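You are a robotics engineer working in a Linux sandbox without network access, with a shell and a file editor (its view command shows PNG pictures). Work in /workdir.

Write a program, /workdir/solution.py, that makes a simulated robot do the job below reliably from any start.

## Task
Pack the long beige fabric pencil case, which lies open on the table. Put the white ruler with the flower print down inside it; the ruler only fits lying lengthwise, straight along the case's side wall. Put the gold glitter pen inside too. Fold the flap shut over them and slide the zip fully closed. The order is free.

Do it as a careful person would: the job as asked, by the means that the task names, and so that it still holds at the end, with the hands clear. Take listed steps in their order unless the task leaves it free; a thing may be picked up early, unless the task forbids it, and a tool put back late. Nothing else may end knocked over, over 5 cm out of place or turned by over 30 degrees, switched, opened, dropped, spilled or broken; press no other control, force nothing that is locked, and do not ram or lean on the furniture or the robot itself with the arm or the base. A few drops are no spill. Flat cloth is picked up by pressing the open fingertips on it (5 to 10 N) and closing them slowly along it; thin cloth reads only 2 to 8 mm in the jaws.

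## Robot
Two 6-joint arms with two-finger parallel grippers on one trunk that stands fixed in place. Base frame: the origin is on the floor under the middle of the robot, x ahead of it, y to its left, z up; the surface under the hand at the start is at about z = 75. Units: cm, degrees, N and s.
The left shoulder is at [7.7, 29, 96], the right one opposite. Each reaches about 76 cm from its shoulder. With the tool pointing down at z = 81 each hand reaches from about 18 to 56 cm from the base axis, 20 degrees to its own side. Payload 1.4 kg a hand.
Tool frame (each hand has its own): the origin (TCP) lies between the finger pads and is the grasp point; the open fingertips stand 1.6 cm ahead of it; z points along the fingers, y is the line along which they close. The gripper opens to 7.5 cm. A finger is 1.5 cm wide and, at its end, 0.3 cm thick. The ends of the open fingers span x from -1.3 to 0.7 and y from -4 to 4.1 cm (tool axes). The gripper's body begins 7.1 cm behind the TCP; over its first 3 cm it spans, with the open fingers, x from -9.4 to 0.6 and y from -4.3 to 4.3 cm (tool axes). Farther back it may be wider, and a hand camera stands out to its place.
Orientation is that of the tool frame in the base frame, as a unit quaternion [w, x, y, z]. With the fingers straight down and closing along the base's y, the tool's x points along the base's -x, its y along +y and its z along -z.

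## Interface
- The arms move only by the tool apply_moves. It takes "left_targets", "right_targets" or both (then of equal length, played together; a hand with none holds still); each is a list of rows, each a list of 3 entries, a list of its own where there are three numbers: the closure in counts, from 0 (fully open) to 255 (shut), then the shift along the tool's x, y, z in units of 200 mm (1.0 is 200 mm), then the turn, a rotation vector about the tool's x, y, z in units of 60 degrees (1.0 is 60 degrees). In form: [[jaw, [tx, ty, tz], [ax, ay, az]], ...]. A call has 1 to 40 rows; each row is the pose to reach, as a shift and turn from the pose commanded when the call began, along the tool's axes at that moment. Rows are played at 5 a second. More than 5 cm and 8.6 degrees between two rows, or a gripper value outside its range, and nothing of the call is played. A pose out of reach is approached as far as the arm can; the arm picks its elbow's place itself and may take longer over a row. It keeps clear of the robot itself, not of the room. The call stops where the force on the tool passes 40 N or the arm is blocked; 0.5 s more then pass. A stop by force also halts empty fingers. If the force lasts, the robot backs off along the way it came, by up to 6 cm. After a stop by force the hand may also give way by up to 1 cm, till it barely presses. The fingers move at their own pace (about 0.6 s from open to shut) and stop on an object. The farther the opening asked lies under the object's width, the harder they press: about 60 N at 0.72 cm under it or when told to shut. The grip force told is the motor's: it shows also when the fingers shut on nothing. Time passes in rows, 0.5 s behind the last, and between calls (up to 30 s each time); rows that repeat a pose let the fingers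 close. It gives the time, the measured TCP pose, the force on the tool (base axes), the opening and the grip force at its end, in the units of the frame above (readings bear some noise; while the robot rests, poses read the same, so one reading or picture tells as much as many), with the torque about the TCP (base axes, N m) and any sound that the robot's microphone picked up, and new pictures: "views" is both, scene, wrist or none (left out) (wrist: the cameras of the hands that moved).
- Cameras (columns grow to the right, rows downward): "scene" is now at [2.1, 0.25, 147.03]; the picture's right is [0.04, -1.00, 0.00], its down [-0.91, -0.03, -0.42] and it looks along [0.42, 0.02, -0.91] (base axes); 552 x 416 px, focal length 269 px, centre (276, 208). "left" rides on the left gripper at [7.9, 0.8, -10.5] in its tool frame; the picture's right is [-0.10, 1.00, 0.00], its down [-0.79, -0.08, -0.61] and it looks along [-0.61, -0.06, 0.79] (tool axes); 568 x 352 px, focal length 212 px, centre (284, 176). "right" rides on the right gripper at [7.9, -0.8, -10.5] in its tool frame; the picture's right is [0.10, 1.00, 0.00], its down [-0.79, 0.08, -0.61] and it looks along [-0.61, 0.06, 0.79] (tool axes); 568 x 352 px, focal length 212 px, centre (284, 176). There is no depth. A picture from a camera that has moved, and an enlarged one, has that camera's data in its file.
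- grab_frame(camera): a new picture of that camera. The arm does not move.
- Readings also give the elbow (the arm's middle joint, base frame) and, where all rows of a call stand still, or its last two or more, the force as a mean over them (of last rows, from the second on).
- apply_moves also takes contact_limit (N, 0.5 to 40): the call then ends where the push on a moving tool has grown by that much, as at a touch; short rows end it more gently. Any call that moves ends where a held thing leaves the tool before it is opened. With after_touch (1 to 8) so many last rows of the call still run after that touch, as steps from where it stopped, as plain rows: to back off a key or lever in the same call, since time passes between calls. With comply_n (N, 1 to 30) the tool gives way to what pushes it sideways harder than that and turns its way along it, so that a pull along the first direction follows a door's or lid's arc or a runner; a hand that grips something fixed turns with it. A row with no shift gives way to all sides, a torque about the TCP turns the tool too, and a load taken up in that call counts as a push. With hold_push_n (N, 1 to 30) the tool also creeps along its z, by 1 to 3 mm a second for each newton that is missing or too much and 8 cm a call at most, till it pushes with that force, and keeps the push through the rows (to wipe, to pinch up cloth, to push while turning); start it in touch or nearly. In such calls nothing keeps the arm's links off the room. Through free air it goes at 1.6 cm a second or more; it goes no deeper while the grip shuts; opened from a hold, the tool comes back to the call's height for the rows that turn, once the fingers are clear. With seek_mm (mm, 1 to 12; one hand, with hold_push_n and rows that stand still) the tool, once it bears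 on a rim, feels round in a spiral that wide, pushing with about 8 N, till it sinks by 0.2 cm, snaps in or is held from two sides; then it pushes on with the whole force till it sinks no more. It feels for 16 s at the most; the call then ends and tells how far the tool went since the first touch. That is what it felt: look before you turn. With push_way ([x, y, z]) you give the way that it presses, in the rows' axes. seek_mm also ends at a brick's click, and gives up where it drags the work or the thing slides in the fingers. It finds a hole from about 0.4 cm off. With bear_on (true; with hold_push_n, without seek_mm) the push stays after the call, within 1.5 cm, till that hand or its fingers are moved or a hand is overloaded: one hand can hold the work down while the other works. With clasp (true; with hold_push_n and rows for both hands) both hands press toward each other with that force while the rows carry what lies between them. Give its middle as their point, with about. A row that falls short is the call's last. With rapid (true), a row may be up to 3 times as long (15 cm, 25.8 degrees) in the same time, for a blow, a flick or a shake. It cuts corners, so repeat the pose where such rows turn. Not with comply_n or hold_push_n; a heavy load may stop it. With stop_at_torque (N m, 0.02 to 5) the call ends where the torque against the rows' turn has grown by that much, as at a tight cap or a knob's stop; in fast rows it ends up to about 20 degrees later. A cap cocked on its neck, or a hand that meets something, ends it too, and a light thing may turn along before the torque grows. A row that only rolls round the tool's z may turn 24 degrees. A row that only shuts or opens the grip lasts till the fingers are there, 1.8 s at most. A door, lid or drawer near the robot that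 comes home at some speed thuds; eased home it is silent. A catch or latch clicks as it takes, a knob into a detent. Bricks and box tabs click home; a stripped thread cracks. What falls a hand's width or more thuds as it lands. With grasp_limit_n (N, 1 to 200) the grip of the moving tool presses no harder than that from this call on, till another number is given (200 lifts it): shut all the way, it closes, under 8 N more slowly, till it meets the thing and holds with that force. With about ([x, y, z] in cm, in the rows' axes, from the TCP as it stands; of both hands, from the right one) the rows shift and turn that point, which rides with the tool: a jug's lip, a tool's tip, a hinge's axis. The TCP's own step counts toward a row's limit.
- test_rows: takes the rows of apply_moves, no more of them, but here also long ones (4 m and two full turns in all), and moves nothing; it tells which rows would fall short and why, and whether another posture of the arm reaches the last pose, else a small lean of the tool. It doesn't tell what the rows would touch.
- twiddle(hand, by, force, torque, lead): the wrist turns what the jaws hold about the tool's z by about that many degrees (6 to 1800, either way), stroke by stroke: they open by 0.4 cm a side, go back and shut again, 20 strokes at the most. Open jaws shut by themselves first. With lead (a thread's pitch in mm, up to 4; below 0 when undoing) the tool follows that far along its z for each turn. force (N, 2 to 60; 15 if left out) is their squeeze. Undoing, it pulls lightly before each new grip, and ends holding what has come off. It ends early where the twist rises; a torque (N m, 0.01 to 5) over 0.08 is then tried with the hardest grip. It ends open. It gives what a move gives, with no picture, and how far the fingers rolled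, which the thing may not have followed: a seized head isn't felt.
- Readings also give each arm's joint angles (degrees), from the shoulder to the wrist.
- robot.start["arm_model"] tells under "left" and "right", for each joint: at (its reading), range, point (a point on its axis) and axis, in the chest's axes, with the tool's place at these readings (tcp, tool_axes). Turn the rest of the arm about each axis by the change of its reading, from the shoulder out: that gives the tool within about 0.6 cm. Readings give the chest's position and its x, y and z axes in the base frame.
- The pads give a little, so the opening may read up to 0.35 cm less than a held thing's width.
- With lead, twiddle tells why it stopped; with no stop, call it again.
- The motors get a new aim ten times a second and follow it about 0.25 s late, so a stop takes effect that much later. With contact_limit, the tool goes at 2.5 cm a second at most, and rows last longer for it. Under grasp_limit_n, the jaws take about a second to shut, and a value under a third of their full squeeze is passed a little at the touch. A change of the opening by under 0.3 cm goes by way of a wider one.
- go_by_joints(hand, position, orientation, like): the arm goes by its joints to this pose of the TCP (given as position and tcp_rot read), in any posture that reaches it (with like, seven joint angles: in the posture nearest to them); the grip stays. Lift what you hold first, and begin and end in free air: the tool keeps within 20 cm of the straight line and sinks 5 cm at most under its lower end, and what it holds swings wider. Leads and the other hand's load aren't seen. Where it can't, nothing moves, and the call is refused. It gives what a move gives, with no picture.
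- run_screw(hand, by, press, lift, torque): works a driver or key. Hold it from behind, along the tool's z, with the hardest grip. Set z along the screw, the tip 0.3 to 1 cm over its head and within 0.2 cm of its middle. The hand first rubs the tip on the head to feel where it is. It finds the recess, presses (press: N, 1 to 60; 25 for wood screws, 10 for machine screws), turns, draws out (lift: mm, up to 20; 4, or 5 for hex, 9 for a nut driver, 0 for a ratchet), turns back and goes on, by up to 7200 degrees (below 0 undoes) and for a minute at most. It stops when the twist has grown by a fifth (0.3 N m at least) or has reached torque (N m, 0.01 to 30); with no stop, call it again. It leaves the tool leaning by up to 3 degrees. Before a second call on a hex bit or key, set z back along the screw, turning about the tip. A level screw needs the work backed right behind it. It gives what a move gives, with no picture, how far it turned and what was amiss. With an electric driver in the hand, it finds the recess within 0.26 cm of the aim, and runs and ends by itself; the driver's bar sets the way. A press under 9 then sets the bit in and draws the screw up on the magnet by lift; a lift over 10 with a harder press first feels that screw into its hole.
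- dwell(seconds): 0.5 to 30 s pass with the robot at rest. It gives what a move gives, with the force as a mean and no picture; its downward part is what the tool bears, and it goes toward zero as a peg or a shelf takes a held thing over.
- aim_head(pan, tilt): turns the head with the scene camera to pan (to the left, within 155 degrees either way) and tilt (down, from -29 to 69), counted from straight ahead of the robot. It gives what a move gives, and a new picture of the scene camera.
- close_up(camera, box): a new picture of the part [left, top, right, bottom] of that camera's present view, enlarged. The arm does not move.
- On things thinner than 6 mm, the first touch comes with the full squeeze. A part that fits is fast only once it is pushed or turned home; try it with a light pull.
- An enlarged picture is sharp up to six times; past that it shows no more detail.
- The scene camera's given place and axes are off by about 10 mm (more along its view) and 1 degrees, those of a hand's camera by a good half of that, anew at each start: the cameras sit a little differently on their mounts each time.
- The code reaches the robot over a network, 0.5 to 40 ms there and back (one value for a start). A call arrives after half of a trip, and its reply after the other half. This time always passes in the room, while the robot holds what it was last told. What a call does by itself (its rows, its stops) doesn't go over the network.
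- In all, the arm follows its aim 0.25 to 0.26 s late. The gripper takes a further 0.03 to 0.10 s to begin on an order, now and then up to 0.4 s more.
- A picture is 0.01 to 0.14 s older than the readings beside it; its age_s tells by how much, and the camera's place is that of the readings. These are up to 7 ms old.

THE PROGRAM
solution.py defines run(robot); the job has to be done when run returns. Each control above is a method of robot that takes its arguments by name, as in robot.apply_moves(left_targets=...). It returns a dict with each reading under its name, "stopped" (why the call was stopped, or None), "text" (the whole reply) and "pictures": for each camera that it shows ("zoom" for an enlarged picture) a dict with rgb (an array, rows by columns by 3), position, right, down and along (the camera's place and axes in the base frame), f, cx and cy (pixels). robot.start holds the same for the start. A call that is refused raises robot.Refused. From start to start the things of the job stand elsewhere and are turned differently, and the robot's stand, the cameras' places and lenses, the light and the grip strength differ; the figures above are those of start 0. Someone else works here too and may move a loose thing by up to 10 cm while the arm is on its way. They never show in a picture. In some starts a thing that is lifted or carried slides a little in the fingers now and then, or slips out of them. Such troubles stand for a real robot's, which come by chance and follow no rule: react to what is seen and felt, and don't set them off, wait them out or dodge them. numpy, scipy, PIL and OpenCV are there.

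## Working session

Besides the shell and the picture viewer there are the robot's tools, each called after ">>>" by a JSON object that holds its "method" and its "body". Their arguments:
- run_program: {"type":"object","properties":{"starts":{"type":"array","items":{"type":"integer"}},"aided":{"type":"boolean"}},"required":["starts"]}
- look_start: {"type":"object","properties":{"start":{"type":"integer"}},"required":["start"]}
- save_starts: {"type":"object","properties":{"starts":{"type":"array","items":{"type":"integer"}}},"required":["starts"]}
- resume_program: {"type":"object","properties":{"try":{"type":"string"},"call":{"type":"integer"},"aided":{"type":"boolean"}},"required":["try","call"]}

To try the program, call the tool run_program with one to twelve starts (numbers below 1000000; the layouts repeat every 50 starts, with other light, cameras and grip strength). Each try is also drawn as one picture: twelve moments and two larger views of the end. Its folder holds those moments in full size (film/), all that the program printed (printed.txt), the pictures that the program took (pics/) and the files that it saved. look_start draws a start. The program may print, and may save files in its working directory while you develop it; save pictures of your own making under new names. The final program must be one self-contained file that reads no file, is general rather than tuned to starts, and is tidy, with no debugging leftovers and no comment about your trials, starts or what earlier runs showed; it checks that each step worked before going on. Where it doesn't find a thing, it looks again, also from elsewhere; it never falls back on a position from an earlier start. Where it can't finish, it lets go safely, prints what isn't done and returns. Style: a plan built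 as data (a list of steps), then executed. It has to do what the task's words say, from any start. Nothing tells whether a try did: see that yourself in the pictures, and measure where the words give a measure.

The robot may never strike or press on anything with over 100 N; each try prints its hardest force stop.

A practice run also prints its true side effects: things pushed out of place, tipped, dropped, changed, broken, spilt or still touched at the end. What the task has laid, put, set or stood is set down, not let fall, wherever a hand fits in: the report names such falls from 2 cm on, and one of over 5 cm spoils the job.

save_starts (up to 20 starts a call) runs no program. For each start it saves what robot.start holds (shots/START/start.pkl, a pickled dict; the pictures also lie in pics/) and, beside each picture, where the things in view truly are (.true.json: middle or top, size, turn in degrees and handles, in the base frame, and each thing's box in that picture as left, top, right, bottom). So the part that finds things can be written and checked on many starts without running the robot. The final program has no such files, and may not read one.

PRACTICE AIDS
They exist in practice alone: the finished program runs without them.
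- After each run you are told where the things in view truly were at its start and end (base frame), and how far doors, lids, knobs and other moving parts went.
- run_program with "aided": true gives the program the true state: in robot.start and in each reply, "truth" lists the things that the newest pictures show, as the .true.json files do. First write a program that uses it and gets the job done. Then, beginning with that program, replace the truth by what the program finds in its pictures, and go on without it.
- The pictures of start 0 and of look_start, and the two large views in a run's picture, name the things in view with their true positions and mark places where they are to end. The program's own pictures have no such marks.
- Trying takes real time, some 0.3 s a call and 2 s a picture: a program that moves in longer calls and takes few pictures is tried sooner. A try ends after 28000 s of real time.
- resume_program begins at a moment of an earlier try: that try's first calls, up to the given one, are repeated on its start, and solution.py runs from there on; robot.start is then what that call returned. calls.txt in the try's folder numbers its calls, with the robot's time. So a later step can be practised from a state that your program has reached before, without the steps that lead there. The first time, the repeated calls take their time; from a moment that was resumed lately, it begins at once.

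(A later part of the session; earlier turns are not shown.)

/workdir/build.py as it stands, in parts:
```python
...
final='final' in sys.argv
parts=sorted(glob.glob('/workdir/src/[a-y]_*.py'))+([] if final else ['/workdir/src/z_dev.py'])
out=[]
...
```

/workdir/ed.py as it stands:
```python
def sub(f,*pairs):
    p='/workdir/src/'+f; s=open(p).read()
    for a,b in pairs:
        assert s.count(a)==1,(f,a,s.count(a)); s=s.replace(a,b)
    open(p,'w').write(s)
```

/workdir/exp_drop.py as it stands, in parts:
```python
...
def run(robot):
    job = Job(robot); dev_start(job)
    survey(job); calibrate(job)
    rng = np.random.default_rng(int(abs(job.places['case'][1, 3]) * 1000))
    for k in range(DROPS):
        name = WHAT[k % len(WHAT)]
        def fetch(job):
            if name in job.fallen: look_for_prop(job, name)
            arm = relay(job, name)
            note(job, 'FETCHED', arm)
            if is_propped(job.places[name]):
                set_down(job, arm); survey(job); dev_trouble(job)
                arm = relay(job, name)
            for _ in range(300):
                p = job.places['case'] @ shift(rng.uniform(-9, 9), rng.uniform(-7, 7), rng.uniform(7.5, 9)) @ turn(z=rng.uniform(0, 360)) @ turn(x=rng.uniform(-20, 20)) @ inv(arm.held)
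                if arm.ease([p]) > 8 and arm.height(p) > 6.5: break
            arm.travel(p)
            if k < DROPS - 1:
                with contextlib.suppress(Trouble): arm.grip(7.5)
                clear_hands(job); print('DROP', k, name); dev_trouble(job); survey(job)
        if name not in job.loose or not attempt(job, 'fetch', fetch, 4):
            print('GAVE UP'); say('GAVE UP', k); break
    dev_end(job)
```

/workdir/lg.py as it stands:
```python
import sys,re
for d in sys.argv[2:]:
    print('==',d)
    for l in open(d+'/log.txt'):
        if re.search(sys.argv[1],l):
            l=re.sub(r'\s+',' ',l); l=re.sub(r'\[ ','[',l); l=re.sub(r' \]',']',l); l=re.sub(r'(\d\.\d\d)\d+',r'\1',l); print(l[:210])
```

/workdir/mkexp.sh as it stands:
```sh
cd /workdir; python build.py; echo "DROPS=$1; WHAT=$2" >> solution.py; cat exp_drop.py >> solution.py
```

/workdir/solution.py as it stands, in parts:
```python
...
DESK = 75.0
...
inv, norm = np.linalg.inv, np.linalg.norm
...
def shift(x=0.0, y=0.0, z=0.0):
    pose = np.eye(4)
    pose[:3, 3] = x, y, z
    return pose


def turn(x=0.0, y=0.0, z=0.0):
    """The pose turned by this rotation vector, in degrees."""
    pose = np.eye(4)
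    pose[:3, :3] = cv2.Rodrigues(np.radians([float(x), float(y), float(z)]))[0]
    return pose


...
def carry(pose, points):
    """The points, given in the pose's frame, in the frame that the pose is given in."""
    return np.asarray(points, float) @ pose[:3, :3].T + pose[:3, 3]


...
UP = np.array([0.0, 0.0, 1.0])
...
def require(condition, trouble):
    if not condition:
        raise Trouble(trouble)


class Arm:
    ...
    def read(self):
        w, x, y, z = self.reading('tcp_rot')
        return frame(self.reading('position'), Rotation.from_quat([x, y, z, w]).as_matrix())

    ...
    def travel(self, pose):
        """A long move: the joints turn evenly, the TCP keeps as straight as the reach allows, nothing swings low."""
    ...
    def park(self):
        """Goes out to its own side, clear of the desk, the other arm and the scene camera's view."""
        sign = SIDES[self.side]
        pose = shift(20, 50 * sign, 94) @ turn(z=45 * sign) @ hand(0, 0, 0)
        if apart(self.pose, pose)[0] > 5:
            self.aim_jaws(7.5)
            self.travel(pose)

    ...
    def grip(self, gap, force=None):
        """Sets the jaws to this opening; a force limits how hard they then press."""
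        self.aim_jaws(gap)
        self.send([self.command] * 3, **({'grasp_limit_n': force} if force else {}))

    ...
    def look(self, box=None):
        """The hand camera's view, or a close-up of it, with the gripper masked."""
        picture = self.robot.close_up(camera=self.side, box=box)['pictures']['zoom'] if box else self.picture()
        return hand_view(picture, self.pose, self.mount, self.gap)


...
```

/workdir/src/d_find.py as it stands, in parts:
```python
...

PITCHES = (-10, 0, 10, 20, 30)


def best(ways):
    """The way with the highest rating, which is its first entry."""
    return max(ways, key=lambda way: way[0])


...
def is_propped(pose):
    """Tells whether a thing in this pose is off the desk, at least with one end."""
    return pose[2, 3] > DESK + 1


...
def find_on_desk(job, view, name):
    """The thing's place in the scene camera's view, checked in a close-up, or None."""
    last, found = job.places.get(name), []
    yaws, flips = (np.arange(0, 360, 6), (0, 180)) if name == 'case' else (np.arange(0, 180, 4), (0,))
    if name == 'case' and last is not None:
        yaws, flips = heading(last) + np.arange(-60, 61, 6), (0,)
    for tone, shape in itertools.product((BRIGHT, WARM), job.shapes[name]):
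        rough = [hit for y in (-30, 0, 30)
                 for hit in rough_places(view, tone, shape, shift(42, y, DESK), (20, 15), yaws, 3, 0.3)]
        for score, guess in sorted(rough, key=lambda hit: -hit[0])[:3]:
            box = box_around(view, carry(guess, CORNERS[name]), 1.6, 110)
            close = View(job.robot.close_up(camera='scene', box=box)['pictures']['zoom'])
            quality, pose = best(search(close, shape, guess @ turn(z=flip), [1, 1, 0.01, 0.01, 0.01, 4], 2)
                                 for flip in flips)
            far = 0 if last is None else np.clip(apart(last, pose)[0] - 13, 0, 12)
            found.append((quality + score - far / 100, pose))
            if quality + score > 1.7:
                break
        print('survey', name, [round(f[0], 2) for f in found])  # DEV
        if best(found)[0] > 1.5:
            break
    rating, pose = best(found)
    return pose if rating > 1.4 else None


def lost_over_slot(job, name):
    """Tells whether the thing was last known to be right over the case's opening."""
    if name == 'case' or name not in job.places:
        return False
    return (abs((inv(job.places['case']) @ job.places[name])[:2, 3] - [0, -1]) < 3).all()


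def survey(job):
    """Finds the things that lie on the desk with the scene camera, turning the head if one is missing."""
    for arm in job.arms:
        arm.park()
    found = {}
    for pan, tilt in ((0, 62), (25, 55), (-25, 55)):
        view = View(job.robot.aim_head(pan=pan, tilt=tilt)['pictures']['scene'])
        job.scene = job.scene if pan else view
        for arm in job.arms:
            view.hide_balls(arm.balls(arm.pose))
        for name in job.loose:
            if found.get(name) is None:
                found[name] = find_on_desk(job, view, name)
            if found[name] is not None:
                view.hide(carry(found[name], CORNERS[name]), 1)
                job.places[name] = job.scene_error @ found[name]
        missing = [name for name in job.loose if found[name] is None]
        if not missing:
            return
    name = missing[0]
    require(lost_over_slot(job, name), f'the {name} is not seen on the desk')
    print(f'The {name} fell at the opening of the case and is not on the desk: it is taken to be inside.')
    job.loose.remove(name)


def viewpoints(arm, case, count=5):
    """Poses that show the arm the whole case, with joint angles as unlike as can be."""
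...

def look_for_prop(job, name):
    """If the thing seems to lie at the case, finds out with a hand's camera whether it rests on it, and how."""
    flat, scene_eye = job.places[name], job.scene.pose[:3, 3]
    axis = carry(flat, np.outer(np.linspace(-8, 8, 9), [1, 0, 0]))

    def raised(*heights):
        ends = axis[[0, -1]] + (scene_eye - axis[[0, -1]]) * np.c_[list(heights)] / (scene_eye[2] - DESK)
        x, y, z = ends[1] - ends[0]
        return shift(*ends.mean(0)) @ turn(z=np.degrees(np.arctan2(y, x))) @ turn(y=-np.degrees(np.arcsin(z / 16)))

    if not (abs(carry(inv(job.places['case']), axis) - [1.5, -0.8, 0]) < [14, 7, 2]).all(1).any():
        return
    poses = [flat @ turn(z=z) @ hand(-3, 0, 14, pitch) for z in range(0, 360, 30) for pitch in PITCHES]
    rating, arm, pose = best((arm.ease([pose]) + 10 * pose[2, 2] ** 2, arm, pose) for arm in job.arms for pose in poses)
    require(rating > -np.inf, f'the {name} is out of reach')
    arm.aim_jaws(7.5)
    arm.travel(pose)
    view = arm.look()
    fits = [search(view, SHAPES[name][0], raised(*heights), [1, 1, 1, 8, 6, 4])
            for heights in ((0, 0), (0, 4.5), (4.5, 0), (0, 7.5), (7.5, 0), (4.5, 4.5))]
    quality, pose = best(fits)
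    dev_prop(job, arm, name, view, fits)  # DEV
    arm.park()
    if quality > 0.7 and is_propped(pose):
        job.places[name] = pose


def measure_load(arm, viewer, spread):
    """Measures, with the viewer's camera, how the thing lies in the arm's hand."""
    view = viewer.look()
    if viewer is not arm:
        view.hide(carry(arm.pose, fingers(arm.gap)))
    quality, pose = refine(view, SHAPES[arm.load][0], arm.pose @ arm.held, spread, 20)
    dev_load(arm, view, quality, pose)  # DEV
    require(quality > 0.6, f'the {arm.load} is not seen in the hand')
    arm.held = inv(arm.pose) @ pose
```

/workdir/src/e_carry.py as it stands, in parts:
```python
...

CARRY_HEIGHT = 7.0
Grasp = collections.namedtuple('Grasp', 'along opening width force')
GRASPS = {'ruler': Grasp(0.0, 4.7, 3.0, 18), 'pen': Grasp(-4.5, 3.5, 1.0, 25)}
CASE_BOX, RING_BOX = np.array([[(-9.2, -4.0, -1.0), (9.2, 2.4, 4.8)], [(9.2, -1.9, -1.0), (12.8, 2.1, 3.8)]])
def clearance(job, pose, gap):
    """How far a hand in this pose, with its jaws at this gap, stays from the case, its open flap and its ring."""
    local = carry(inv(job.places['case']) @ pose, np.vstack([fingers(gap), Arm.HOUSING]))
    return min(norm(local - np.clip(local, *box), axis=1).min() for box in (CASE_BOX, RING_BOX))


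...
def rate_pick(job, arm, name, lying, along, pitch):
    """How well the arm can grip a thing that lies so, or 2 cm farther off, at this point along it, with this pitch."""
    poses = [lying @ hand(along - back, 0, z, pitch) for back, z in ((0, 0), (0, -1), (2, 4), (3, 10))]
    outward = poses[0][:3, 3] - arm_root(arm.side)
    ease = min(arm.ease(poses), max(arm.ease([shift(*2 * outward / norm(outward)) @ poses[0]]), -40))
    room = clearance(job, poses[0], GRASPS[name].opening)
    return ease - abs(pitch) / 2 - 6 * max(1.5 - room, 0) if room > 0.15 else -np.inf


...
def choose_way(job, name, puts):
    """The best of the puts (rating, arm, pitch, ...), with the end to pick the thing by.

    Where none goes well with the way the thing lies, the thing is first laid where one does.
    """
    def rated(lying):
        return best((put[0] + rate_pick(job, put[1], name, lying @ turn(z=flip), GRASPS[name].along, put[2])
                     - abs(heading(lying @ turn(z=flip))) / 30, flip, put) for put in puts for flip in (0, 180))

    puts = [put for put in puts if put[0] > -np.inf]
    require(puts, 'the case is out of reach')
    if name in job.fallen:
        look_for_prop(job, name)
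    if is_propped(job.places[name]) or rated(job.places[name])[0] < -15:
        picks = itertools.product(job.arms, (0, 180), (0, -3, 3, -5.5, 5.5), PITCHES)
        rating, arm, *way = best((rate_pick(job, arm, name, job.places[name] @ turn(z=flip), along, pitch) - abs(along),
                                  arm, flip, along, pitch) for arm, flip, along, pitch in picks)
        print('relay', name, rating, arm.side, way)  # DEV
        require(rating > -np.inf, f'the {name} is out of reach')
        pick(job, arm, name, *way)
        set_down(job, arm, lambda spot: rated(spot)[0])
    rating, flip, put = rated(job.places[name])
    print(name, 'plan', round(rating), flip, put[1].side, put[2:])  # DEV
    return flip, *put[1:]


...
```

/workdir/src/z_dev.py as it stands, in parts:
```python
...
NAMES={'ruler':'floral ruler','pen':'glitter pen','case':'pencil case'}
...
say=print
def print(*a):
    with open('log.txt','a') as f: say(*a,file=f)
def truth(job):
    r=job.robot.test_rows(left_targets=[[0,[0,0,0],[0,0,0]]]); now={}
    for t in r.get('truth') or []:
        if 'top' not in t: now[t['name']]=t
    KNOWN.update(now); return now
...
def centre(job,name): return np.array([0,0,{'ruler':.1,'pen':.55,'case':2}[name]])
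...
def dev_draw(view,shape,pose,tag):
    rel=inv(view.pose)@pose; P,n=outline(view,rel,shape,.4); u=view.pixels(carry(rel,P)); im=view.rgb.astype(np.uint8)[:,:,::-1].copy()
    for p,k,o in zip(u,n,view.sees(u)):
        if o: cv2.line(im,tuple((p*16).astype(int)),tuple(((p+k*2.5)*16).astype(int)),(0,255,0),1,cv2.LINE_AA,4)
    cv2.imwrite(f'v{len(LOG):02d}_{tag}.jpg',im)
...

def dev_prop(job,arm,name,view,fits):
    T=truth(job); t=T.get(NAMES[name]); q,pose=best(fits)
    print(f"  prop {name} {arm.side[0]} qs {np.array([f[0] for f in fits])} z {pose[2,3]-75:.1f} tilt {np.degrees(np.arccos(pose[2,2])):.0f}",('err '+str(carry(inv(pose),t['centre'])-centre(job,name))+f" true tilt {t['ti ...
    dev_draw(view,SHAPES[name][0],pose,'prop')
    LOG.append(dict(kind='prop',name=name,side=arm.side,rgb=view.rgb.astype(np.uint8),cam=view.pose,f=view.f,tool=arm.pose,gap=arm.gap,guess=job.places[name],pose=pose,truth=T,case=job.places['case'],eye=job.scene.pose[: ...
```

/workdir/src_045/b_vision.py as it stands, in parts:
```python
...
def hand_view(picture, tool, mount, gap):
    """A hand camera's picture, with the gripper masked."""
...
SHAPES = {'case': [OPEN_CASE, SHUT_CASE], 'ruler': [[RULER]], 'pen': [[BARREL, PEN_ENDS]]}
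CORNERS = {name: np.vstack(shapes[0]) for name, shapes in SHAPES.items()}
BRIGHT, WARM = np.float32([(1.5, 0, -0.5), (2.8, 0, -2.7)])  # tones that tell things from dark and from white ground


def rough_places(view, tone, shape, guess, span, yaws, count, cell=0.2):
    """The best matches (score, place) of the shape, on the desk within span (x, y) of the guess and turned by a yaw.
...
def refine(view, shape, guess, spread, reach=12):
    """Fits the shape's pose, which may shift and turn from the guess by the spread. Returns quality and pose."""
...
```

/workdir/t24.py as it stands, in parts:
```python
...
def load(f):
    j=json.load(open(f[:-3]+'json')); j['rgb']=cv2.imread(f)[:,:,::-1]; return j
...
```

>>> {"method": "run_program", "body": {"starts": [46,11,23,34], "aided": true}}

```text
start 46: the program ran to its end; ended at 286 s after 246 calls; force stops 0; side effects: none; picture: runs/047_start46/film.png
truly, at the start (base frame, cm): floral ruler middle [37.1, 18.6, 75.1], turned 124.0 degrees; pencil case top [43.7, 7.4, 75.3], turned -175.0 degrees; glitter pen middle [33.5, -10.8, 75.6], turned 99.0 degrees; pencil case flap middle [43.4, 10.6, 78.9], turned to 110.0 degrees (shut 0.0, open 110.0); key ring middle [32.6, 6.7, 76.9], turned to -0.2 degrees (shut -5.0, open 110.0); pencil case middle [43.7, 7.4, 77.0], turned -175.0 degrees; zebra bookmark middle [63.3, -17.1, 76.5], turned -90.0 degrees; bird bookmark middle [65.2, -11.5, 76.5], turned -90.0 degrees
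truly, at the end (base frame, cm): floral ruler middle [37.1, 5.9, 79.1], turned -72.0 degrees; pencil case top [43.7, 7.4, 75.3], turned -175.0 degrees; pencil case flap middle [43.4, 10.6, 78.9], turned to 110.0 degrees (shut 0.0, open 110.0); pencil case zip middle [51.2, 8.0, 79.5], slid to 16.0 (shut 0.0, open 16.0); stapler arm middle [60.5, 58.9, 79.1], turned to -0.0 degrees (shut 0.0, open 9.0); stapler middle [60.5, 59.0, 76.6], turned -84.0 degrees
truly, parts that move: pencil case flap turns from 0 (shut) to 110 (open) degrees: 110 at the start, 110 to 110 on the way, 110 at the end; key ring turns from -5 (shut) to 110 (open) degrees: -0.2 at the start, -2 to -0.2 on the way, -2 at the end; stapler arm turns from 0 (shut) to 9 (open) degrees: -0 at the start, -0 to -0 on the way, -0 at the end; pencil case zip slides from 0 (shut) to 160 (open) mm: 160 at the start, 160 to 160 on the way, 160 at the end; pen button slides from 0 (shut) to 4 (open) mm: -0 at the start, -0 to -0 on the way, -0 at the end; letter scale tare button slides from 0 (shut) to 2 (open) mm: -0 at the start, -0 to -0 on the way, -0 at the end
[202] fetch: the ruler is not seen on the desk
[224] fetch: the ruler is not seen on the desk
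[244] fetch: the ruler is not seen on the desk
[265] fetch: the ruler is not seen on the desk
GAVE UP 2

start 11: the program ran to its end; ended at 612 s after 532 calls; force stops 0; side effects: none; picture: runs/047_start11/film.png
truly, at the start (base frame, cm): floral ruler middle [46.4, 5.0, 75.1], turned -56.0 degrees; pencil case top [50.7, -12.4, 75.3], turned 174.0 degrees; glitter pen middle [39.3, -27.2, 75.6], turned -152.0 degrees; pencil case flap middle [51.0, -9.2, 78.9], turned to 110.0 degrees (shut 0.0, open 110.0); key ring middle [39.7, -10.9, 76.9], turned to -0.2 degrees (shut -5.0, open 110.0); pencil case middle [50.7, -12.4, 77.0], turned 174.0 degrees; rubber stamp middle [65.0, 39.0, 78.9], turned -90.0 degrees; zebra bookmark middle [68.3, -22.2, 76.5], turned -90.0 degrees; wrapped craft mat middle [68.1, -33.9, 75.1], turned -91.0 degrees; stapler arm middle [65.5, 53.8, 79.1], turned to -0.0 degrees (shut 0.0, open 9.0); bear sticky note pack middle [67.6, -43.0, 75.2], turned -90.0 degrees; bird bookmark middle [70.2, -16.6, 76.5], turned -90.0 degrees; stapler middle [65.5, 54.0, 76.6], turned -84.0 degrees
truly, at the end (base frame, cm): floral ruler middle [51.0, -16.9, 78.1], turned 19.0 degrees; glitter pen middle [39.3, -27.2, 75.6], turned -152.0 degrees; pencil case flap middle [51.0, -9.2, 78.9], turned to 110.0 degrees (shut 0.0, open 110.0); pencil case zip middle [58.2, -13.3, 79.5], slid to 16.0 (shut 0.0, open 16.0)
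truly, parts that move: pencil case flap turns from 0 (shut) to 110 (open) degrees: 110 at the start, 110 to 110 on the way, 110 at the end; key ring turns from -5 (shut) to 110 (open) degrees: -0.2 at the start, -5 to -0.2 on the way, -5 at the end; stapler arm turns from 0 (shut) to 9 (open) degrees: -0 at the start, -0 to -0 on the way, -0 at the end; pencil case zip slides from 0 (shut) to 160 (open) mm: 160 at the start, 160 to 160 on the way, 160 at the end; pen button slides from 0 (shut) to 4 (open) mm: -0 at the start, -0 to -0 on the way, -0 at the end
[107] fetch: the left arm stopped short: stopped in row 18 (left hand): the held thing left the tool; the command
[293] fetch: the left arm stopped short: stopped in row 6 (left hand): the held thing left the tool; the commande
[347] fetch: the left arm stopped short: stopped in row 17 (left hand): the held thing left the tool; the command
[386] fetch: the ruler has moved
[508] fetch: the ruler is not seen on the desk
[535] fetch: the ruler is not seen on the desk
[561] fetch: the ruler is not seen on the desk
[586] fetch: the ruler is not seen on the desk
GAVE UP 2

start 23: the program ran to its end; ended at 215 s after 206 calls; force stops 0; side effects: none; picture: runs/047_start23/film.png
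truly, at the start (base frame, cm): floral ruler middle [39.8, 26.4, 75.1], turned -94.0 degrees; pencil case top [46.5, 2.5, 75.3], turned -166.0 degrees; glitter pen middle [52.7, -18.0, 75.6], turned -105.0 degrees; pencil case flap middle [45.7, 5.6, 78.9], turned to 110.0 degrees (shut 0.0, open 110.0); key ring middle [35.7, 0.1, 76.9], turned to -0.2 degrees (shut -5.0, open 110.0); pencil case middle [46.5, 2.5, 77.0], turned -166.0 degrees; zebra bookmark middle [63.3, -17.1, 76.5], turned -90.0 degrees; bird bookmark middle [65.2, -11.5, 76.5], turned -90.0 degrees
truly, at the end (base frame, cm): floral ruler middle [41.7, 4.8, 79.8], turned 149.0 degrees; pencil case top [46.5, 2.5, 75.3], turned -166.0 degrees; glitter pen middle [52.7, -18.0, 75.6], turned -105.0 degrees; pencil case flap middle [45.7, 5.6, 78.9], turned to 110.0 degrees (shut 0.0, open 110.0); pencil case zip middle [53.9, 4.3, 79.5], slid to 16.0 (shut 0.0, open 16.0)
truly, parts that move: pencil case flap turns from 0 (shut) to 110 (open) degrees: 110 at the start, 110 to 110 on the way, 110 at the end; key ring turns from -5 (shut) to 110 (open) degrees: -0.2 at the start, -0.2 to -0.2 on the way, -0.2 at the end; stapler arm turns from 0 (shut) to 9 (open) degrees: -0 at the start, -0 to -0 on the way, -0 at the end; pencil case zip slides from 0 (shut) to 160 (open) mm: 160 at the start, 160 to 160 on the way, 160 at the end; pen button slides from 0 (shut) to 4 (open) mm: -0 at the start, -0 to -0 on the way, -0 at the end; letter scale tare button slides from 0 (shut) to 2 (open) mm: -0 at the start, -0 to -0 on the way, -0 at the end
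[119] fetch: the ruler is not seen on the desk
[142] fetch: the ruler is not seen on the desk
[167] fetch: the ruler is not seen on the desk
[190] fetch: the ruler is not seen on the desk
GAVE UP 0

start 34: the program ran to its end; ended at 202 s after 178 calls; force stops 0; side effects: none; picture: runs/047_start34/film.png
truly, at the start (base frame, cm): floral ruler middle [35.4, 25.2, 75.1], turned 105.0 degrees; pencil case top [34.4, 4.5, 75.3], turned -151.0 degrees; glitter pen middle [40.7, -17.4, 75.6], turned -147.0 degrees; pencil case flap middle [32.9, 7.3, 78.9], turned to 110.0 degrees (shut 0.0, open 110.0); pencil case zip middle [41.0, 8.1, 79.5], slid to 16.0 (shut 0.0, open 16.0); key ring middle [24.5, -0.6, 76.9], turned to -0.2 degrees (shut -5.0, open 110.0); pencil case middle [34.4, 4.5, 77.0], turned -151.0 degrees; rubber stamp middle [55.0, 44.0, 78.9], turned -90.0 degrees; tape dispenser middle [66.0, 11.5, 78.6], turned -4.0 degrees; zebra bookmark middle [58.3, -17.2, 76.5], turned -90.0 degrees; bird bookmark middle [60.2, -11.6, 76.5], turned -90.0 degrees; letter scale tare button middle [62.9, 42.5, 76.9], slid to -0.0 (shut 0.0, open 0.2); wrapped notebook middle [62.4, -15.1, 75.8], turned -90.0 degrees
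truly, at the end (base frame, cm): floral ruler middle [29.5, 1.7, 79.4], turned -25.0 degrees; glitter pen middle [40.7, -17.4, 75.6], turned -147.0 degrees; pencil case flap middle [32.8, 7.3, 78.9], turned to 110.0 degrees (shut 0.0, open 110.0); pencil case zip middle [41.0, 8.2, 79.5], slid to 16.0 (shut 0.0, open 16.0); stapler arm middle [55.5, 58.8, 79.1], turned to -0.0 degrees (shut 0.0, open 9.0); stapler middle [55.5, 59.0, 76.6], turned -84.0 degrees; clear sticky note pack middle [56.7, -58.0, 75.2], turned -90.0 degrees; bear sticky note pack middle [57.6, -38.0, 75.2], turned -90.0 degrees; cat index tab pack middle [59.6, -45.7, 75.2], turned -89.0 degrees
truly, parts that move: pencil case flap turns from 0 (shut) to 110 (open) degrees: 110 at the start, 110 to 110 on the way, 110 at the end; pencil case zip slides from 0 (shut) to 160 (open) mm: 160 at the start, 160 to 160 on the way, 160 at the end; key ring turns from -5 (shut) to 110 (open) degrees: -0.2 at the start, -0.2 to -0.2 on the way, -0.2 at the end; letter scale tare button slides from 0 (shut) to 2 (open) mm: -0 at the start, -0 to -0 on the way, -0 at the end; stapler arm turns from 0 (shut) to 9 (open) degrees: -0 at the start, -0 to -0 on the way, -0 at the end; pen button slides from 0 (shut) to 4 (open) mm: -0 at the start, -0 to -0 on the way, -0 at the end
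[117] fetch: the ruler is not seen on the desk
[138] fetch: the ruler is not seen on the desk
[159] fetch: the ruler is not seen on the desk
[181] fetch: the ruler is not seen on the desk
GAVE UP 0
```

```bash
cd /workdir && python lg.py "prop|ruler at|DROP|relay|survey ruler|set down|gripped|sight" runs/047_start46 runs/047_start11 | cut -c1-150 | head -90; python lg.py "prop|ruler at|DROP|survey" runs/047_start23 runs/047_start34 | cut -c1-150 | head -30
```

```text
== runs/047_start46
survey ruler [1.84] 
relay ruler 20.0 left [0, 0, 0] 
 sight ruler l q 1.00 change [-0.02 0.05 -0.19] [0.02 0.43 -2.32] err [1.04 -0.95 0.2] 
 sight ruler l q 1.00 change [0.08 0.23 -0.11] [0. 0.26 0.2] err [0.96 -1.18 0.3] 
 [95s] gripped l gap 2.99 miss [-0.18 0.2 0.65] | ruler in case [5.68 -11.94 0.1] z[0. 0.2] yaw 29 tilt 0 err(tool) [-1.04 -1.22 -0.39] | case [-1.45 
DROP 0 ruler 
 ruler at [41.4 15.1 75.1] in case [1.62 -7.87 0.1] z[0. 0.2] yaw 14 tilt 0 
survey ruler [np.float64(1.83)] 
 prop ruler l qs [1. 0.85 1. 0.8 1. 1.] z -0.2 tilt 1 err [1.12 -0.69 0.26] true tilt 0 
relay ruler 15.50 left [0, 3, 0] 
 sight ruler l q 1.00 change [0.05 0.09 -0.22] [0.02 0.39 -2.3] err [1.17 -0.82 0.23] 
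 sight ruler l q 1.00 change [-0.01 0.22 0.01] [0.01 0.01 0.18] err [1.18 -1.05 0.2] 
 [138s] gripped l gap 3.02 miss [-0.09 0.05 0.67] | ruler in case [1.7 -8.08 0.1] z[0. 0.2] yaw 15 tilt 0 err(tool) [-1.21 -0.9 -0.38] | case [-1.43 0
DROP 1 ruler 
 ruler at [35.1 14.3 75.1] in case [7.97 -7.62 0.1] z[0. 0.2] yaw 29 tilt 0 
survey ruler [np.float64(1.83)] 
 prop ruler l qs [1. 1. 1. 0.81 1. 1.] z -0.2 tilt 1 err [0.97 -0.99 0.22] true tilt 0 
relay ruler 16.92 left [0, 3, 0] 
 sight ruler l q 1.00 change [-0.04 0.15 -0.17] [0.01 0.25 -2.37] err [1.05 -1.05 0.18] 
 sight ruler l q 1.00 change [0.03 0.21 0.01] [-0. 0. 0.23] err [1.02 -1.27 0.16] 
 [179s] gripped l gap 3.03 miss [-0.14 0.1 0.64] | ruler in case [8.07 -7.63 0.1] z[0. 0.2] yaw 30 tilt 0 err(tool) [-0.99 -1.36 -0.33] | case [-1.42 
DROP 2 ruler 
 ruler at [37.1 5.9 79.1] in case [6.71 0.92 4.1] z[4. 4.2] yaw 13 tilt 0 
survey ruler [np.float64(1.07), np.float64(1.1), np.float64(1.06)] 
survey ruler [np.float64(1.07), np.float64(1.1), np.float64(1.06), np.float64(1.22), np.float64(1.17), np.float64(1.12)] 
survey ruler [np.float64(1.1), np.float64(1.0), np.float64(1.09)] 
survey ruler [np.float64(1.1), np.float64(1.0), np.float64(1.09), np.float64(1.26), np.float64(1.21), np.float64(1.2)] 
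survey ruler [np.float64(1.1), np.float64(1.14), np.float64(1.08)] 
survey ruler [np.float64(1.1), np.float64(1.14), np.float64(1.08), np.float64(1.2), np.float64(1.28), np.float64(1.17)] 
 ruler at [37.1 5.9 79.1] in case [6.71 0.92 4.1] z[4. 4.2] yaw 13 tilt 0 
survey ruler [np.float64(1.08), np.float64(1.09), np.float64(1.04)] 
survey ruler [np.float64(1.08), np.float64(1.09), np.float64(1.04), np.float64(1.22), np.float64(1.13), np.float64(1.17)] 
survey ruler [np.float64(1.1), np.float64(0.97), np.float64(1.03)] 
survey ruler [np.float64(1.1), np.float64(0.97), np.float64(1.03), np.float64(1.31), np.float64(1.23), np.float64(1.26)] 
survey ruler [np.float64(1.11), np.float64(1.13), np.float64(1.08)] 
survey ruler [np.float64(1.11), np.float64(1.13), np.float64(1.08), np.float64(1.2), np.float64(1.27), np.float64(1.17)] 
 ruler at [37.1 5.9 79.1] in case [6.71 0.92 4.1] z[4. 4.2] yaw 13 tilt 0 
survey ruler [np.float64(1.06), np.float64(1.06), np.float64(1.02)] 
survey ruler [np.float64(1.06), np.float64(1.06), np.float64(1.02), np.float64(1.21), np.float64(1.18), np.float64(1.15)] 
survey ruler [np.float64(1.0), np.float64(0.99), np.float64(0.9)] 
survey ruler [np.float64(1.0), np.float64(0.99), np.float64(0.9), np.float64(1.29), np.float64(1.21), np.float64(1.25)] 
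survey ruler [np.float64(1.1), np.float64(1.1), np.float64(1.1)] 
survey ruler [np.float64(1.1), np.float64(1.1), np.float64(1.1), np.float64(1.19), np.float64(1.25), np.float64(1.25)] 
 ruler at [37.1 5.9 79.1] in case [6.71 0.92 4.1] z[4. 4.2] yaw 13 tilt 0 
survey ruler [np.float64(1.1), np.float64(1.1), np.float64(1.01)] 
survey ruler [np.float64(1.1), np.float64(1.1), np.float64(1.01), np.float64(1.25), np.float64(1.15), np.float64(1.17)] 
survey ruler [np.float64(0.98), np.float64(1.01), np.float64(0.95)] 
survey ruler [np.float64(0.98), np.float64(1.01), np.float64(0.95), np.float64(1.31), np.float64(1.2), np.float64(1.24)] 
survey ruler [np.float64(1.11), np.float64(1.1), np.float64(1.12)] 
survey ruler [np.float64(1.11), np.float64(1.1), np.float64(1.12), np.float64(1.2), np.float64(1.28), np.float64(1.18)] 
 ruler at [37.1 5.9 79.1] in case [6.71 0.92 4.1] z[4. 4.2] yaw 13 tilt 0 
== runs/047_start11
survey ruler [1.85] 
relay ruler 16.39 left [0, 0, 0] 
 sight ruler l q 1.00 change [-0.18 0.08 -0.29] [0.01 0.58 -0.95] err [0.24 -0.36 0.29] 
 sight ruler l q 0.99 change [0.18 0.03 -0.12] [-0.01 0.32 0.09] err [0.05 -0.39 0.4] 
 [101s] gripped l gap 3.00 miss [-0.01 0.01 0.69] | ruler in case [6.08 -16.76 0.1] z[0. 0.2] yaw 40 tilt 0 err(tool) [0. -0.49 -0.45] | case [-0.17 0
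 ruler at [45.4 -2.2 77.8] in case [6.34 -9.59 2.8] z[0. 5.6] yaw -71 tilt 19 
survey ruler [np.float64(1.63), np.float64(1.57), np.float64(1.4)] 
 prop ruler r qs [0.98 0.78 1. 0.43 0.93 0.87] z 2.2 tilt 18 err [-0.71 0.16 0.26] true tilt 19 
relay ruler 17.0 left [180, -3, 0] 
 sight ruler l q 0.97 change [0.41 -0.36 0.64] [0.63 -2.19 -1.19] err [0.29 0.21 -0.39] 
 sight ruler l q 0.99 change [-0.12 -0.02 -0.14] [-0.4 1.08 -0.05] err [0.41 0.23 -0.24] 
 [150s] gripped l gap 3.01 miss [0.16 -0.11 0.1] | ruler in case [6.34 -9.59 2.8] z[0. 5.6] yaw -71 tilt 19 err(tool) [-0.36 0.07 -0.46] | case [-0.21
set down ruler 11 [42. 16.] 60 0 
survey ruler [np.float64(1.87)] 
 ruler at [42.7 15.8 75.1] in case [10.9 -27.21 0.1] z[0. 0.2] yaw 65 tilt 0 
relay ruler 20.0 left [0, 0, 0] 
 sight ruler l q 1.00 change [-0.12 0.29 -0.28] [0. 0.56 -0.69] err [0.11 -0.61 0.28] 
 sight ruler l q 0.98 change [0.17 0.1 -0.19] [0.01 0.37 0.09] err [-0.06 -0.7 0.47] 
 [188s] gripped l gap 2.99 miss [-0.21 0.06 0.66] | ruler in case [11.11 -27.29 0.1] z[0. 0.2] yaw 66 tilt 0 err(tool) [0.02 -0.69 -0.46] | case [-0.1
DROP 0 ruler 
 ruler at [45.3 -11.7 79.4] in case [5.44 -0.13 4.4] z[3.1 5.6] yaw 70 tilt 8 
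survey ruler [np.float64(1.7)] 
 prop ruler r qs [0.94 1. 0.94 0.99 0.68 1.] z 4.0 tilt 11 err [-0.09 -0.05 0.3] true tilt 8 
relay ruler 7.37 right [0, -5.5, 0] 
 sight ruler r q 1.00 change [0.13 0.18 -0.02] [0.13 2.71 -1.01] err [-0.24 -0.23 0.32] 
 sight ruler r q 1.00 change [-0.06 -0.09 0.16] [0.2 -0.16 -0.22] err [-0.17 -0.14 0.15] 
 [248s] gripped r gap 3.04 miss [-0.12 -0.26 -0.16] | ruler in case [5.44 -0.13 4.4] z[3.1 5.7] yaw 71 tilt 8 err(tool) [-0.18 -0.1 -1.11] | case [-0.
set down ruler 10 [38. 4.] 90 0 
survey ruler [np.float64(1.86)] 
 ruler at [38. 4.2 75.1] in case [14.37 -15.18 0.1] z[0. 0.2] yaw -83 tilt 0 
relay ruler 20.0 left [180, 0, 0] 
 sight ruler l q 1.00 change [0.02 -0.2 -0.16] [-0.01 0.32 -0.67] err [0.15 0.38 0.16] 
 sight ruler l q 0.99 change [0. 0. -0.04] [0. 0.03 0.05] err [0.15 0.38 0.2] 
 [291s] gripped l gap 3.01 miss [-0.08 -0.09 0.63] | ruler in case [14.56 -15.16 0.1] z[0. 0.2] yaw -83 tilt 0 err(tool) [-0.06 0.26 -0.33] | case [-0
 ruler at [37.8 4.3 75.1] in case [14.57 -15.26 0.1] z[0. 0.2] yaw -83 tilt 0 
survey ruler [np.float64(1.86)] 
 prop ruler l qs [1. 0.99 0.87 0.98 0.84 0.85] z -0.2 tilt 1 err [-0.07 -0.34 0.16] true tilt 0 
== runs/047_start23
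survey case [1.6, 1.55, 1.1] 
survey ruler [1.85] 
survey pen [1.63, 1.56, 1.55] 
DROP 0 ruler 
 ruler at [41.7 4.8 79.8] in case [4.1 -3.39 4.8] z[3.8 5.8] yaw 45 tilt 7 
survey case [np.float64(1.46), np.float64(1.41), np.float64(1.03)] 
survey case [np.float64(1.46), np.float64(1.41), np.float64(1.03), np.float64(1.19), np.float64(0.83), np.float64(0.63)] 
survey case [np.float64(1.46), np.float64(1.41), np.float64(1.03), np.float64(1.19), np.float64(0.83), np.float64(0.63), np.float64(1.54), np.float64(
survey ruler [np.float64(1.14), np.float64(1.09), np.float64(1.08)] 
survey ruler [np.float64(1.14), np.float64(1.09), np.float64(1.08), np.float64(1.34), np.float64(1.34), np.float64(1.22)] 
survey pen [np.float64(1.64), np.float64(1.58), np.float64(1.56)] 
survey ruler [np.float64(1.1), np.float64(1.1), np.float64(1.06)] 
survey ruler [np.float64(1.1), np.float64(1.1), np.float64(1.06), np.float64(1.33), np.float64(1.32), np.float64(1.21)] 
survey ruler [np.float64(1.17), np.float64(1.16), np.float64(1.13)] 
survey ruler [np.float64(1.17), np.float64(1.16), np.float64(1.13), np.float64(1.23), np.float64(1.22), np.float64(1.32)] 
 ruler at [41.7 4.8 79.8] in case [4.1 -3.39 4.8] z[3.8 5.8] yaw 45 tilt 7 
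survey case [np.float64(1.47), np.float64(1.41), np.float64(1.03)] 
survey case [np.float64(1.47), np.float64(1.41), np.float64(1.03), np.float64(1.19), np.float64(0.68), np.float64(1.13)] 
survey case [np.float64(1.47), np.float64(1.41), np.float64(1.03), np.float64(1.19), np.float64(0.68), np.float64(1.13), np.float64(1.55), np.float64(
survey ruler [np.float64(1.11), np.float64(1.07), np.float64(1.05)] 
survey ruler [np.float64(1.11), np.float64(1.07), np.float64(1.05), np.float64(1.35), np.float64(1.33), np.float64(1.2)] 
survey pen [np.float64(1.64), np.float64(1.59), np.float64(1.56)] 
survey ruler [np.float64(1.08), np.float64(1.11), np.float64(1.07)] 
survey ruler [np.float64(1.08), np.float64(1.11), np.float64(1.07), np.float64(1.32), np.float64(1.3), np.float64(1.18)] 
survey ruler [np.float64(1.16), np.float64(1.15), np.float64(1.13)] 
survey ruler [np.float64(1.16), np.float64(1.15), np.float64(1.13), np.float64(1.33), np.float64(1.22), np.float64(1.21)] 
 ruler at [41.7 4.8 79.8] in case [4.1 -3.39 4.8] z[3.8 5.8] yaw 45 tilt 7 
survey case [np.float64(1.48), np.float64(1.43), np.float64(1.03)] 
survey case [np.float64(1.48), np.float64(1.43), np.float64(1.03), np.float64(1.21), np.float64(1.15), np.float64(0.66)] 
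```

```bash
cd /workdir && ls runs/047_start11/*prop* runs/047_start46/pics | tail -22 | tr '\n' ' '; python - <<'E'
import cv2,glob,numpy as np
ims=[cv2.resize(cv2.imread(f),(568,352)) for f in sorted(glob.glob('runs/047_start11/*prop*'))[:2]]
for s in (46,11,23,34):
    f=sorted(glob.glob(f'runs/047_start{s}/pics/*scene.png'))
    im=cv2.imread(f[-4] if len(f)>3 else f[-1]); print(s,f[-4:])
    ims.append(cv2.resize(im[110:286,134:418],(568,352),interpolation=cv2.INTER_CUBIC))
cv2.imwrite('m.png',np.vstack([np.hstack(ims[i:i+2]) for i in (0,2,4)]))
E
```

```text
258_zoom.json 258_zoom.png 259_zoom.json 259_zoom.png 260_zoom.json 260_zoom.png 261_scene.json 261_scene.png 262_zoom.json 262_zoom.png 263_zoom.json 263_zoom.png 264_zoom.json 264_zoom.png 265_zoom.json 265_zoom.png 266_zoom.json 266_zoom.png 267_zoom.json 267_zoom.png 269_scene.json 269_scene.png 46 ['runs/047_start46/pics/241_scene.png', 'runs/047_start46/pics/254_scene.png', 'runs/047_start46/pics/261_scene.png', 'runs/047_start46/pics/269_scene.png']
11 ['runs/047_start11/pics/527_scene.png', 'runs/047_start11/pics/549_scene.png', 'runs/047_start11/pics/556_scene.png', 'runs/047_start11/pics/564_scene.png']
23 ['runs/047_start23/pics/190_scene.png', 'runs/047_start23/pics/210_scene.png', 'runs/047_start23/pics/217_scene.png', 'runs/047_start23/pics/225_scene.png']
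34 ['runs/047_start34/pics/165_scene.png', 'runs/047_start34/pics/178_scene.png', 'runs/047_start34/pics/185_scene.png', 'runs/047_start34/pics/193_scene.png']
```

View /workdir/m.png

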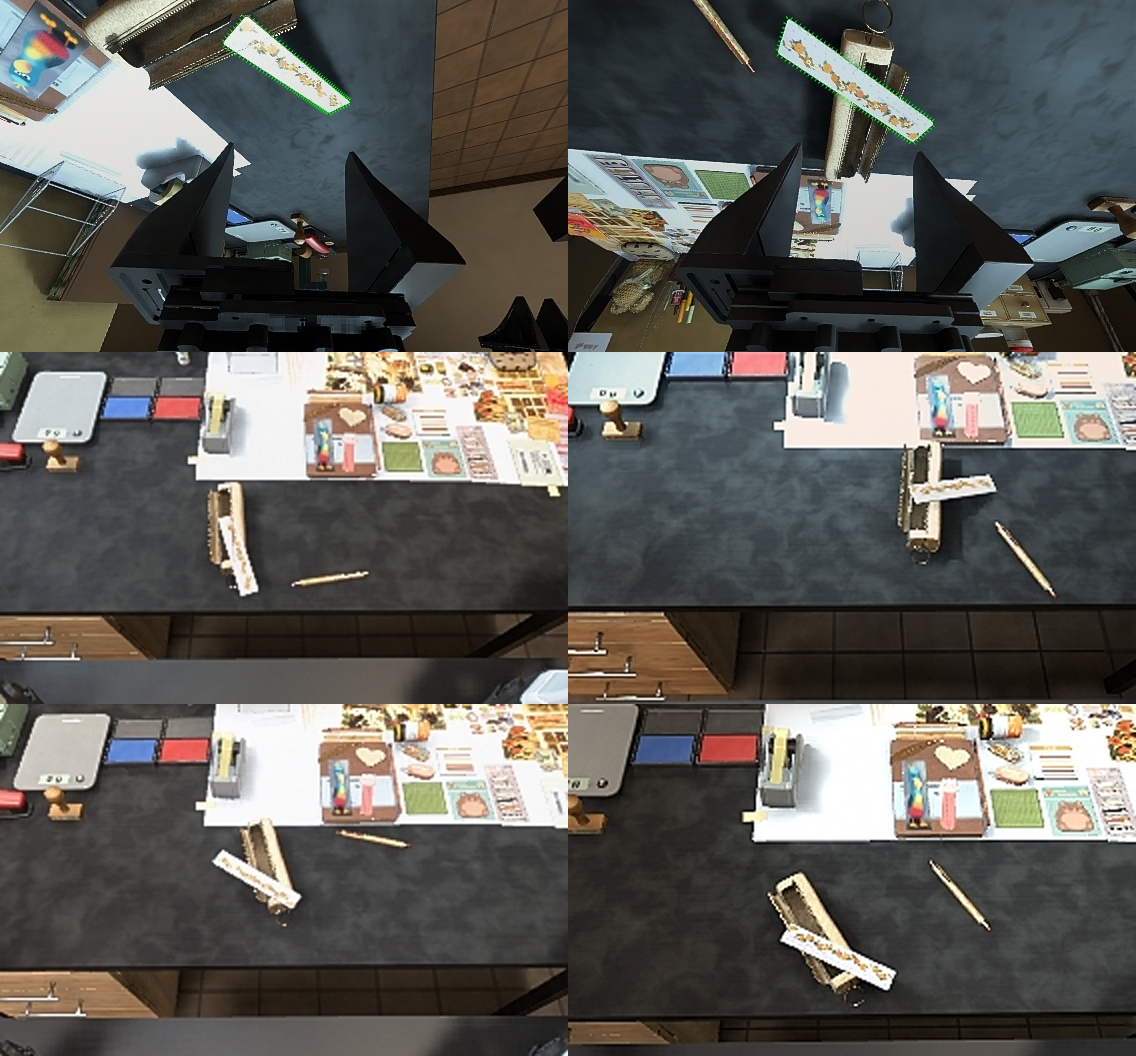

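```bash
cd /workdir && python - <<'E'
import re
from ed import sub
p='src/d_find.py'; s=open(p).read()
a=s.index('def look_for_prop'); b=s.index('def measure_load')
s=s[:a]+s[b:]
open(p,'w').write(s)
sub('d_find.py',
('''PITCHES = (-10, 0, 10, 20, 30)


''',''),
('''def lost_over_slot(''','''def fit_propped(view, name, near):
    """The best fit (rating, pose) of a thing near this place, whose ends may be on the desk or as high as the case."""
    eye, shape, fits = view.pose[:3, 3], SHAPES[name][0], []
    lifted = [body + 3 * UP for body in shape]
    for tone in (BRIGHT, BLUE):
        for score, flat in rough_places(view, tone, lifted, shift(*near[:2, 3], DESK), (13, 13), range(0, 180, 4), 2):
            rays = carry(flat, [(-8, 0, 3), (8, 0, 3)]) - eye
            for heights in ((0, 0), (0, 5), (5, 0), (4.4, 4.4)):
                ends = eye + rays * (DESK + np.c_[list(heights)] - eye[2]) / rays[:, 2:]
                x, y, z = ends[1] - ends[0]
                yaw, tilt = np.degrees(np.arctan2([y, z], [x, np.hypot(x, y)]))
                guess = shift(*ends.mean(0)) @ turn(z=yaw) @ turn(y=-tilt)
                quality, pose = refine(view, shape, guess, [1.5, 1, 1, 8, 6, 4])
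                fits.append((quality + score, pose))
    return best(fits)


def find_on_case(job, name, near):
    """The pose of a thing that has landed on the case near this place, as a hand's camera shows it, or None."""
    for arm in job.arms:
        with contextlib.suppress(Trouble):
            arm.travel(viewpoints(arm, shift(*near[:2, 3], DESK + 2), 1)[0])
            view = arm.look()
            arm.park()
            rating, pose = fit_propped(view, name, near)
            dev_prop(job, arm, name, view, rating, pose, near)  # DEV
            if rating > 1.5:
                return pose if is_propped(pose) else None
    return None


def touches_case(job, pose):
    """Tells whether a thing that the scene camera shows in this place may rest on the case."""
    axis = carry(inv(job.places['case']) @ pose, np.outer(np.linspace(-8, 8, 9), [1, 0, 0]))
    return (abs(axis[:, :2] - [1.5, -0.8]) < [14, 7]).all(1).any()


def lost_over_slot('''),
('''        missing = [name for name in job.loose if found[name] is None]
        if not missing:
            return
    name = missing[0]
    require(lost_over_slot(job, name), f'the {name} is not seen on the desk')
    print(f'The {name} fell at the opening of the case and is not on the desk: it is taken to be inside.')
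    job.loose.remove(name)
''','''        if all(found[name] is not None for name in job.loose):
            break
    for name in job.fallen.intersection(job.loose):
        if found[name] is None or touches_case(job, job.places[name]):
            pose = find_on_case(job, name, job.places['case' if found[name] is None else name])
            if pose is not None:
                found[name] = job.places[name] = pose
    for name in [name for name in job.loose if found[name] is None]:
        require(lost_over_slot(job, name), f'the {name} is not seen on the desk')
        print(f'The {name} fell at the opening of the case and is not seen outside it: it is taken to be inside.')
        job.loose.remove(name)
'''))
sub('b_vision.py',
('''BRIGHT, WARM = np.float32([(1.5, 0, -0.5), (2.8, 0, -2.7)])  # tones that tell things from dark and from white ground
''','''# Tones that tell things from dark ground, from white ground and from the case's fabric.
BRIGHT, WARM, BLUE = np.float32([(1.5, 0, -0.5), (2.8, 0, -2.7), (-0.5, 0, 1.5)])
'''))
sub('e_carry.py',
('''CARRY_HEIGHT = 7.0
''','''CARRY_HEIGHT = 7.0
PITCHES = (-10, 0, 10, 20, 30)
'''),
('''    if name in job.fallen:
        look_for_prop(job, name)
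''',''),
('''    room = clearance(job, poses[0], GRASPS[name].opening)
    return ease - abs(pitch) / 2 - 6 * max(1.5 - room, 0) if room > 0.15 else -np.inf
''','''    room, above = (clearance(job, shift(z=z) @ poses[0], GRASPS[name].opening) for z in (0, 1.3 * is_propped(lying)))
    return ease - abs(pitch) / 2 - 6 * max(1.5 - room, 0) if above > 0.15 else -np.inf
'''))
p='src/z_dev.py'; s=open(p).read(); s=s[:s.index('def dev_prop')]+'''def dev_prop(job,arm,name,view,rating,pose,near):
    T=truth(job); t=T.get(NAMES[name])
    print(f"  prop {name} {arm.side[0]} rating {rating:.2f} z {pose[2,3]-75:.1f} tilt {np.degrees(np.arccos(pose[2,2])):.0f}",('err '+str(carry(inv(pose),t['centre'])-centre(job,name))+f" true tilt {t['tilt']}") if t else '')
    dev_draw(view,SHAPES[name][0],pose,'prop')
    LOG.append(dict(kind='prop',name=name,side=arm.side,rgb=view.rgb.astype(np.uint8),clear=view.clear,cam=view.pose,f=view.f,near=near,pose=pose,truth=T,case=job.places['case']))
'''
open(p,'w').write(s)
p='exp_drop.py'; s=open(p).read().replace("            if name in job.fallen: look_for_prop(job, name)\n","").replace("with contextlib.suppress(Trouble): arm.grip(7.5)","with contextlib.suppress(Trouble): arm.grip(7.5)").replace("fetch, 4)","fetch, 5)")
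open(p,'w').write(s)
E
sed -i "s/print('survey', name, \[round(f\[0\], 2) for f in found\])/print('survey', name, np.round([f[0] for f in found], 2))/" src/d_find.py
bash mkexp.sh 7 "['ruler','ruler','pen']"; python - <<'E'
import pickle,time
from solution import *
L=pickle.load(open('runs/047_start11/log.pkl','rb'))
for e in L:
    if e['kind']=='prop':
        v=hand_view(dict(rgb=e['rgb'],f=e['f'],cx=284,cy=176,right=e['cam'][:3,0],down=e['cam'][:3,1],along=e['cam'][:3,2],position=e['cam'][:3,3]),e['tool'],inv(e['tool'])@e['cam'],e['gap'])
        t0=time.time(); r,p=fit_propped(v,'ruler',e['guess']); t=e['truth']['floral ruler']
        say(round(r,2),carry(inv(p),t['centre']),round(np.degrees(np.arccos(p[2,2]))),t['tilt'],round(time.time()-t0,1))
E
```

```text
1.58 [-0.7   0.15  0.34] 18 19 1.7
1.73 [-0.09 -0.06  0.38] 10 8 1.8
1.67 [-0.06 -0.34  0.3 ] 1 0 1.4
1.33 [ 6.26 -6.73 -3.  ] 13 0 1.5
1.31 [ 0.25 -0.26  0.11] 1 0 1.5
1.62 [ 0.05 -0.18  0.18] 0 0 1.6
```

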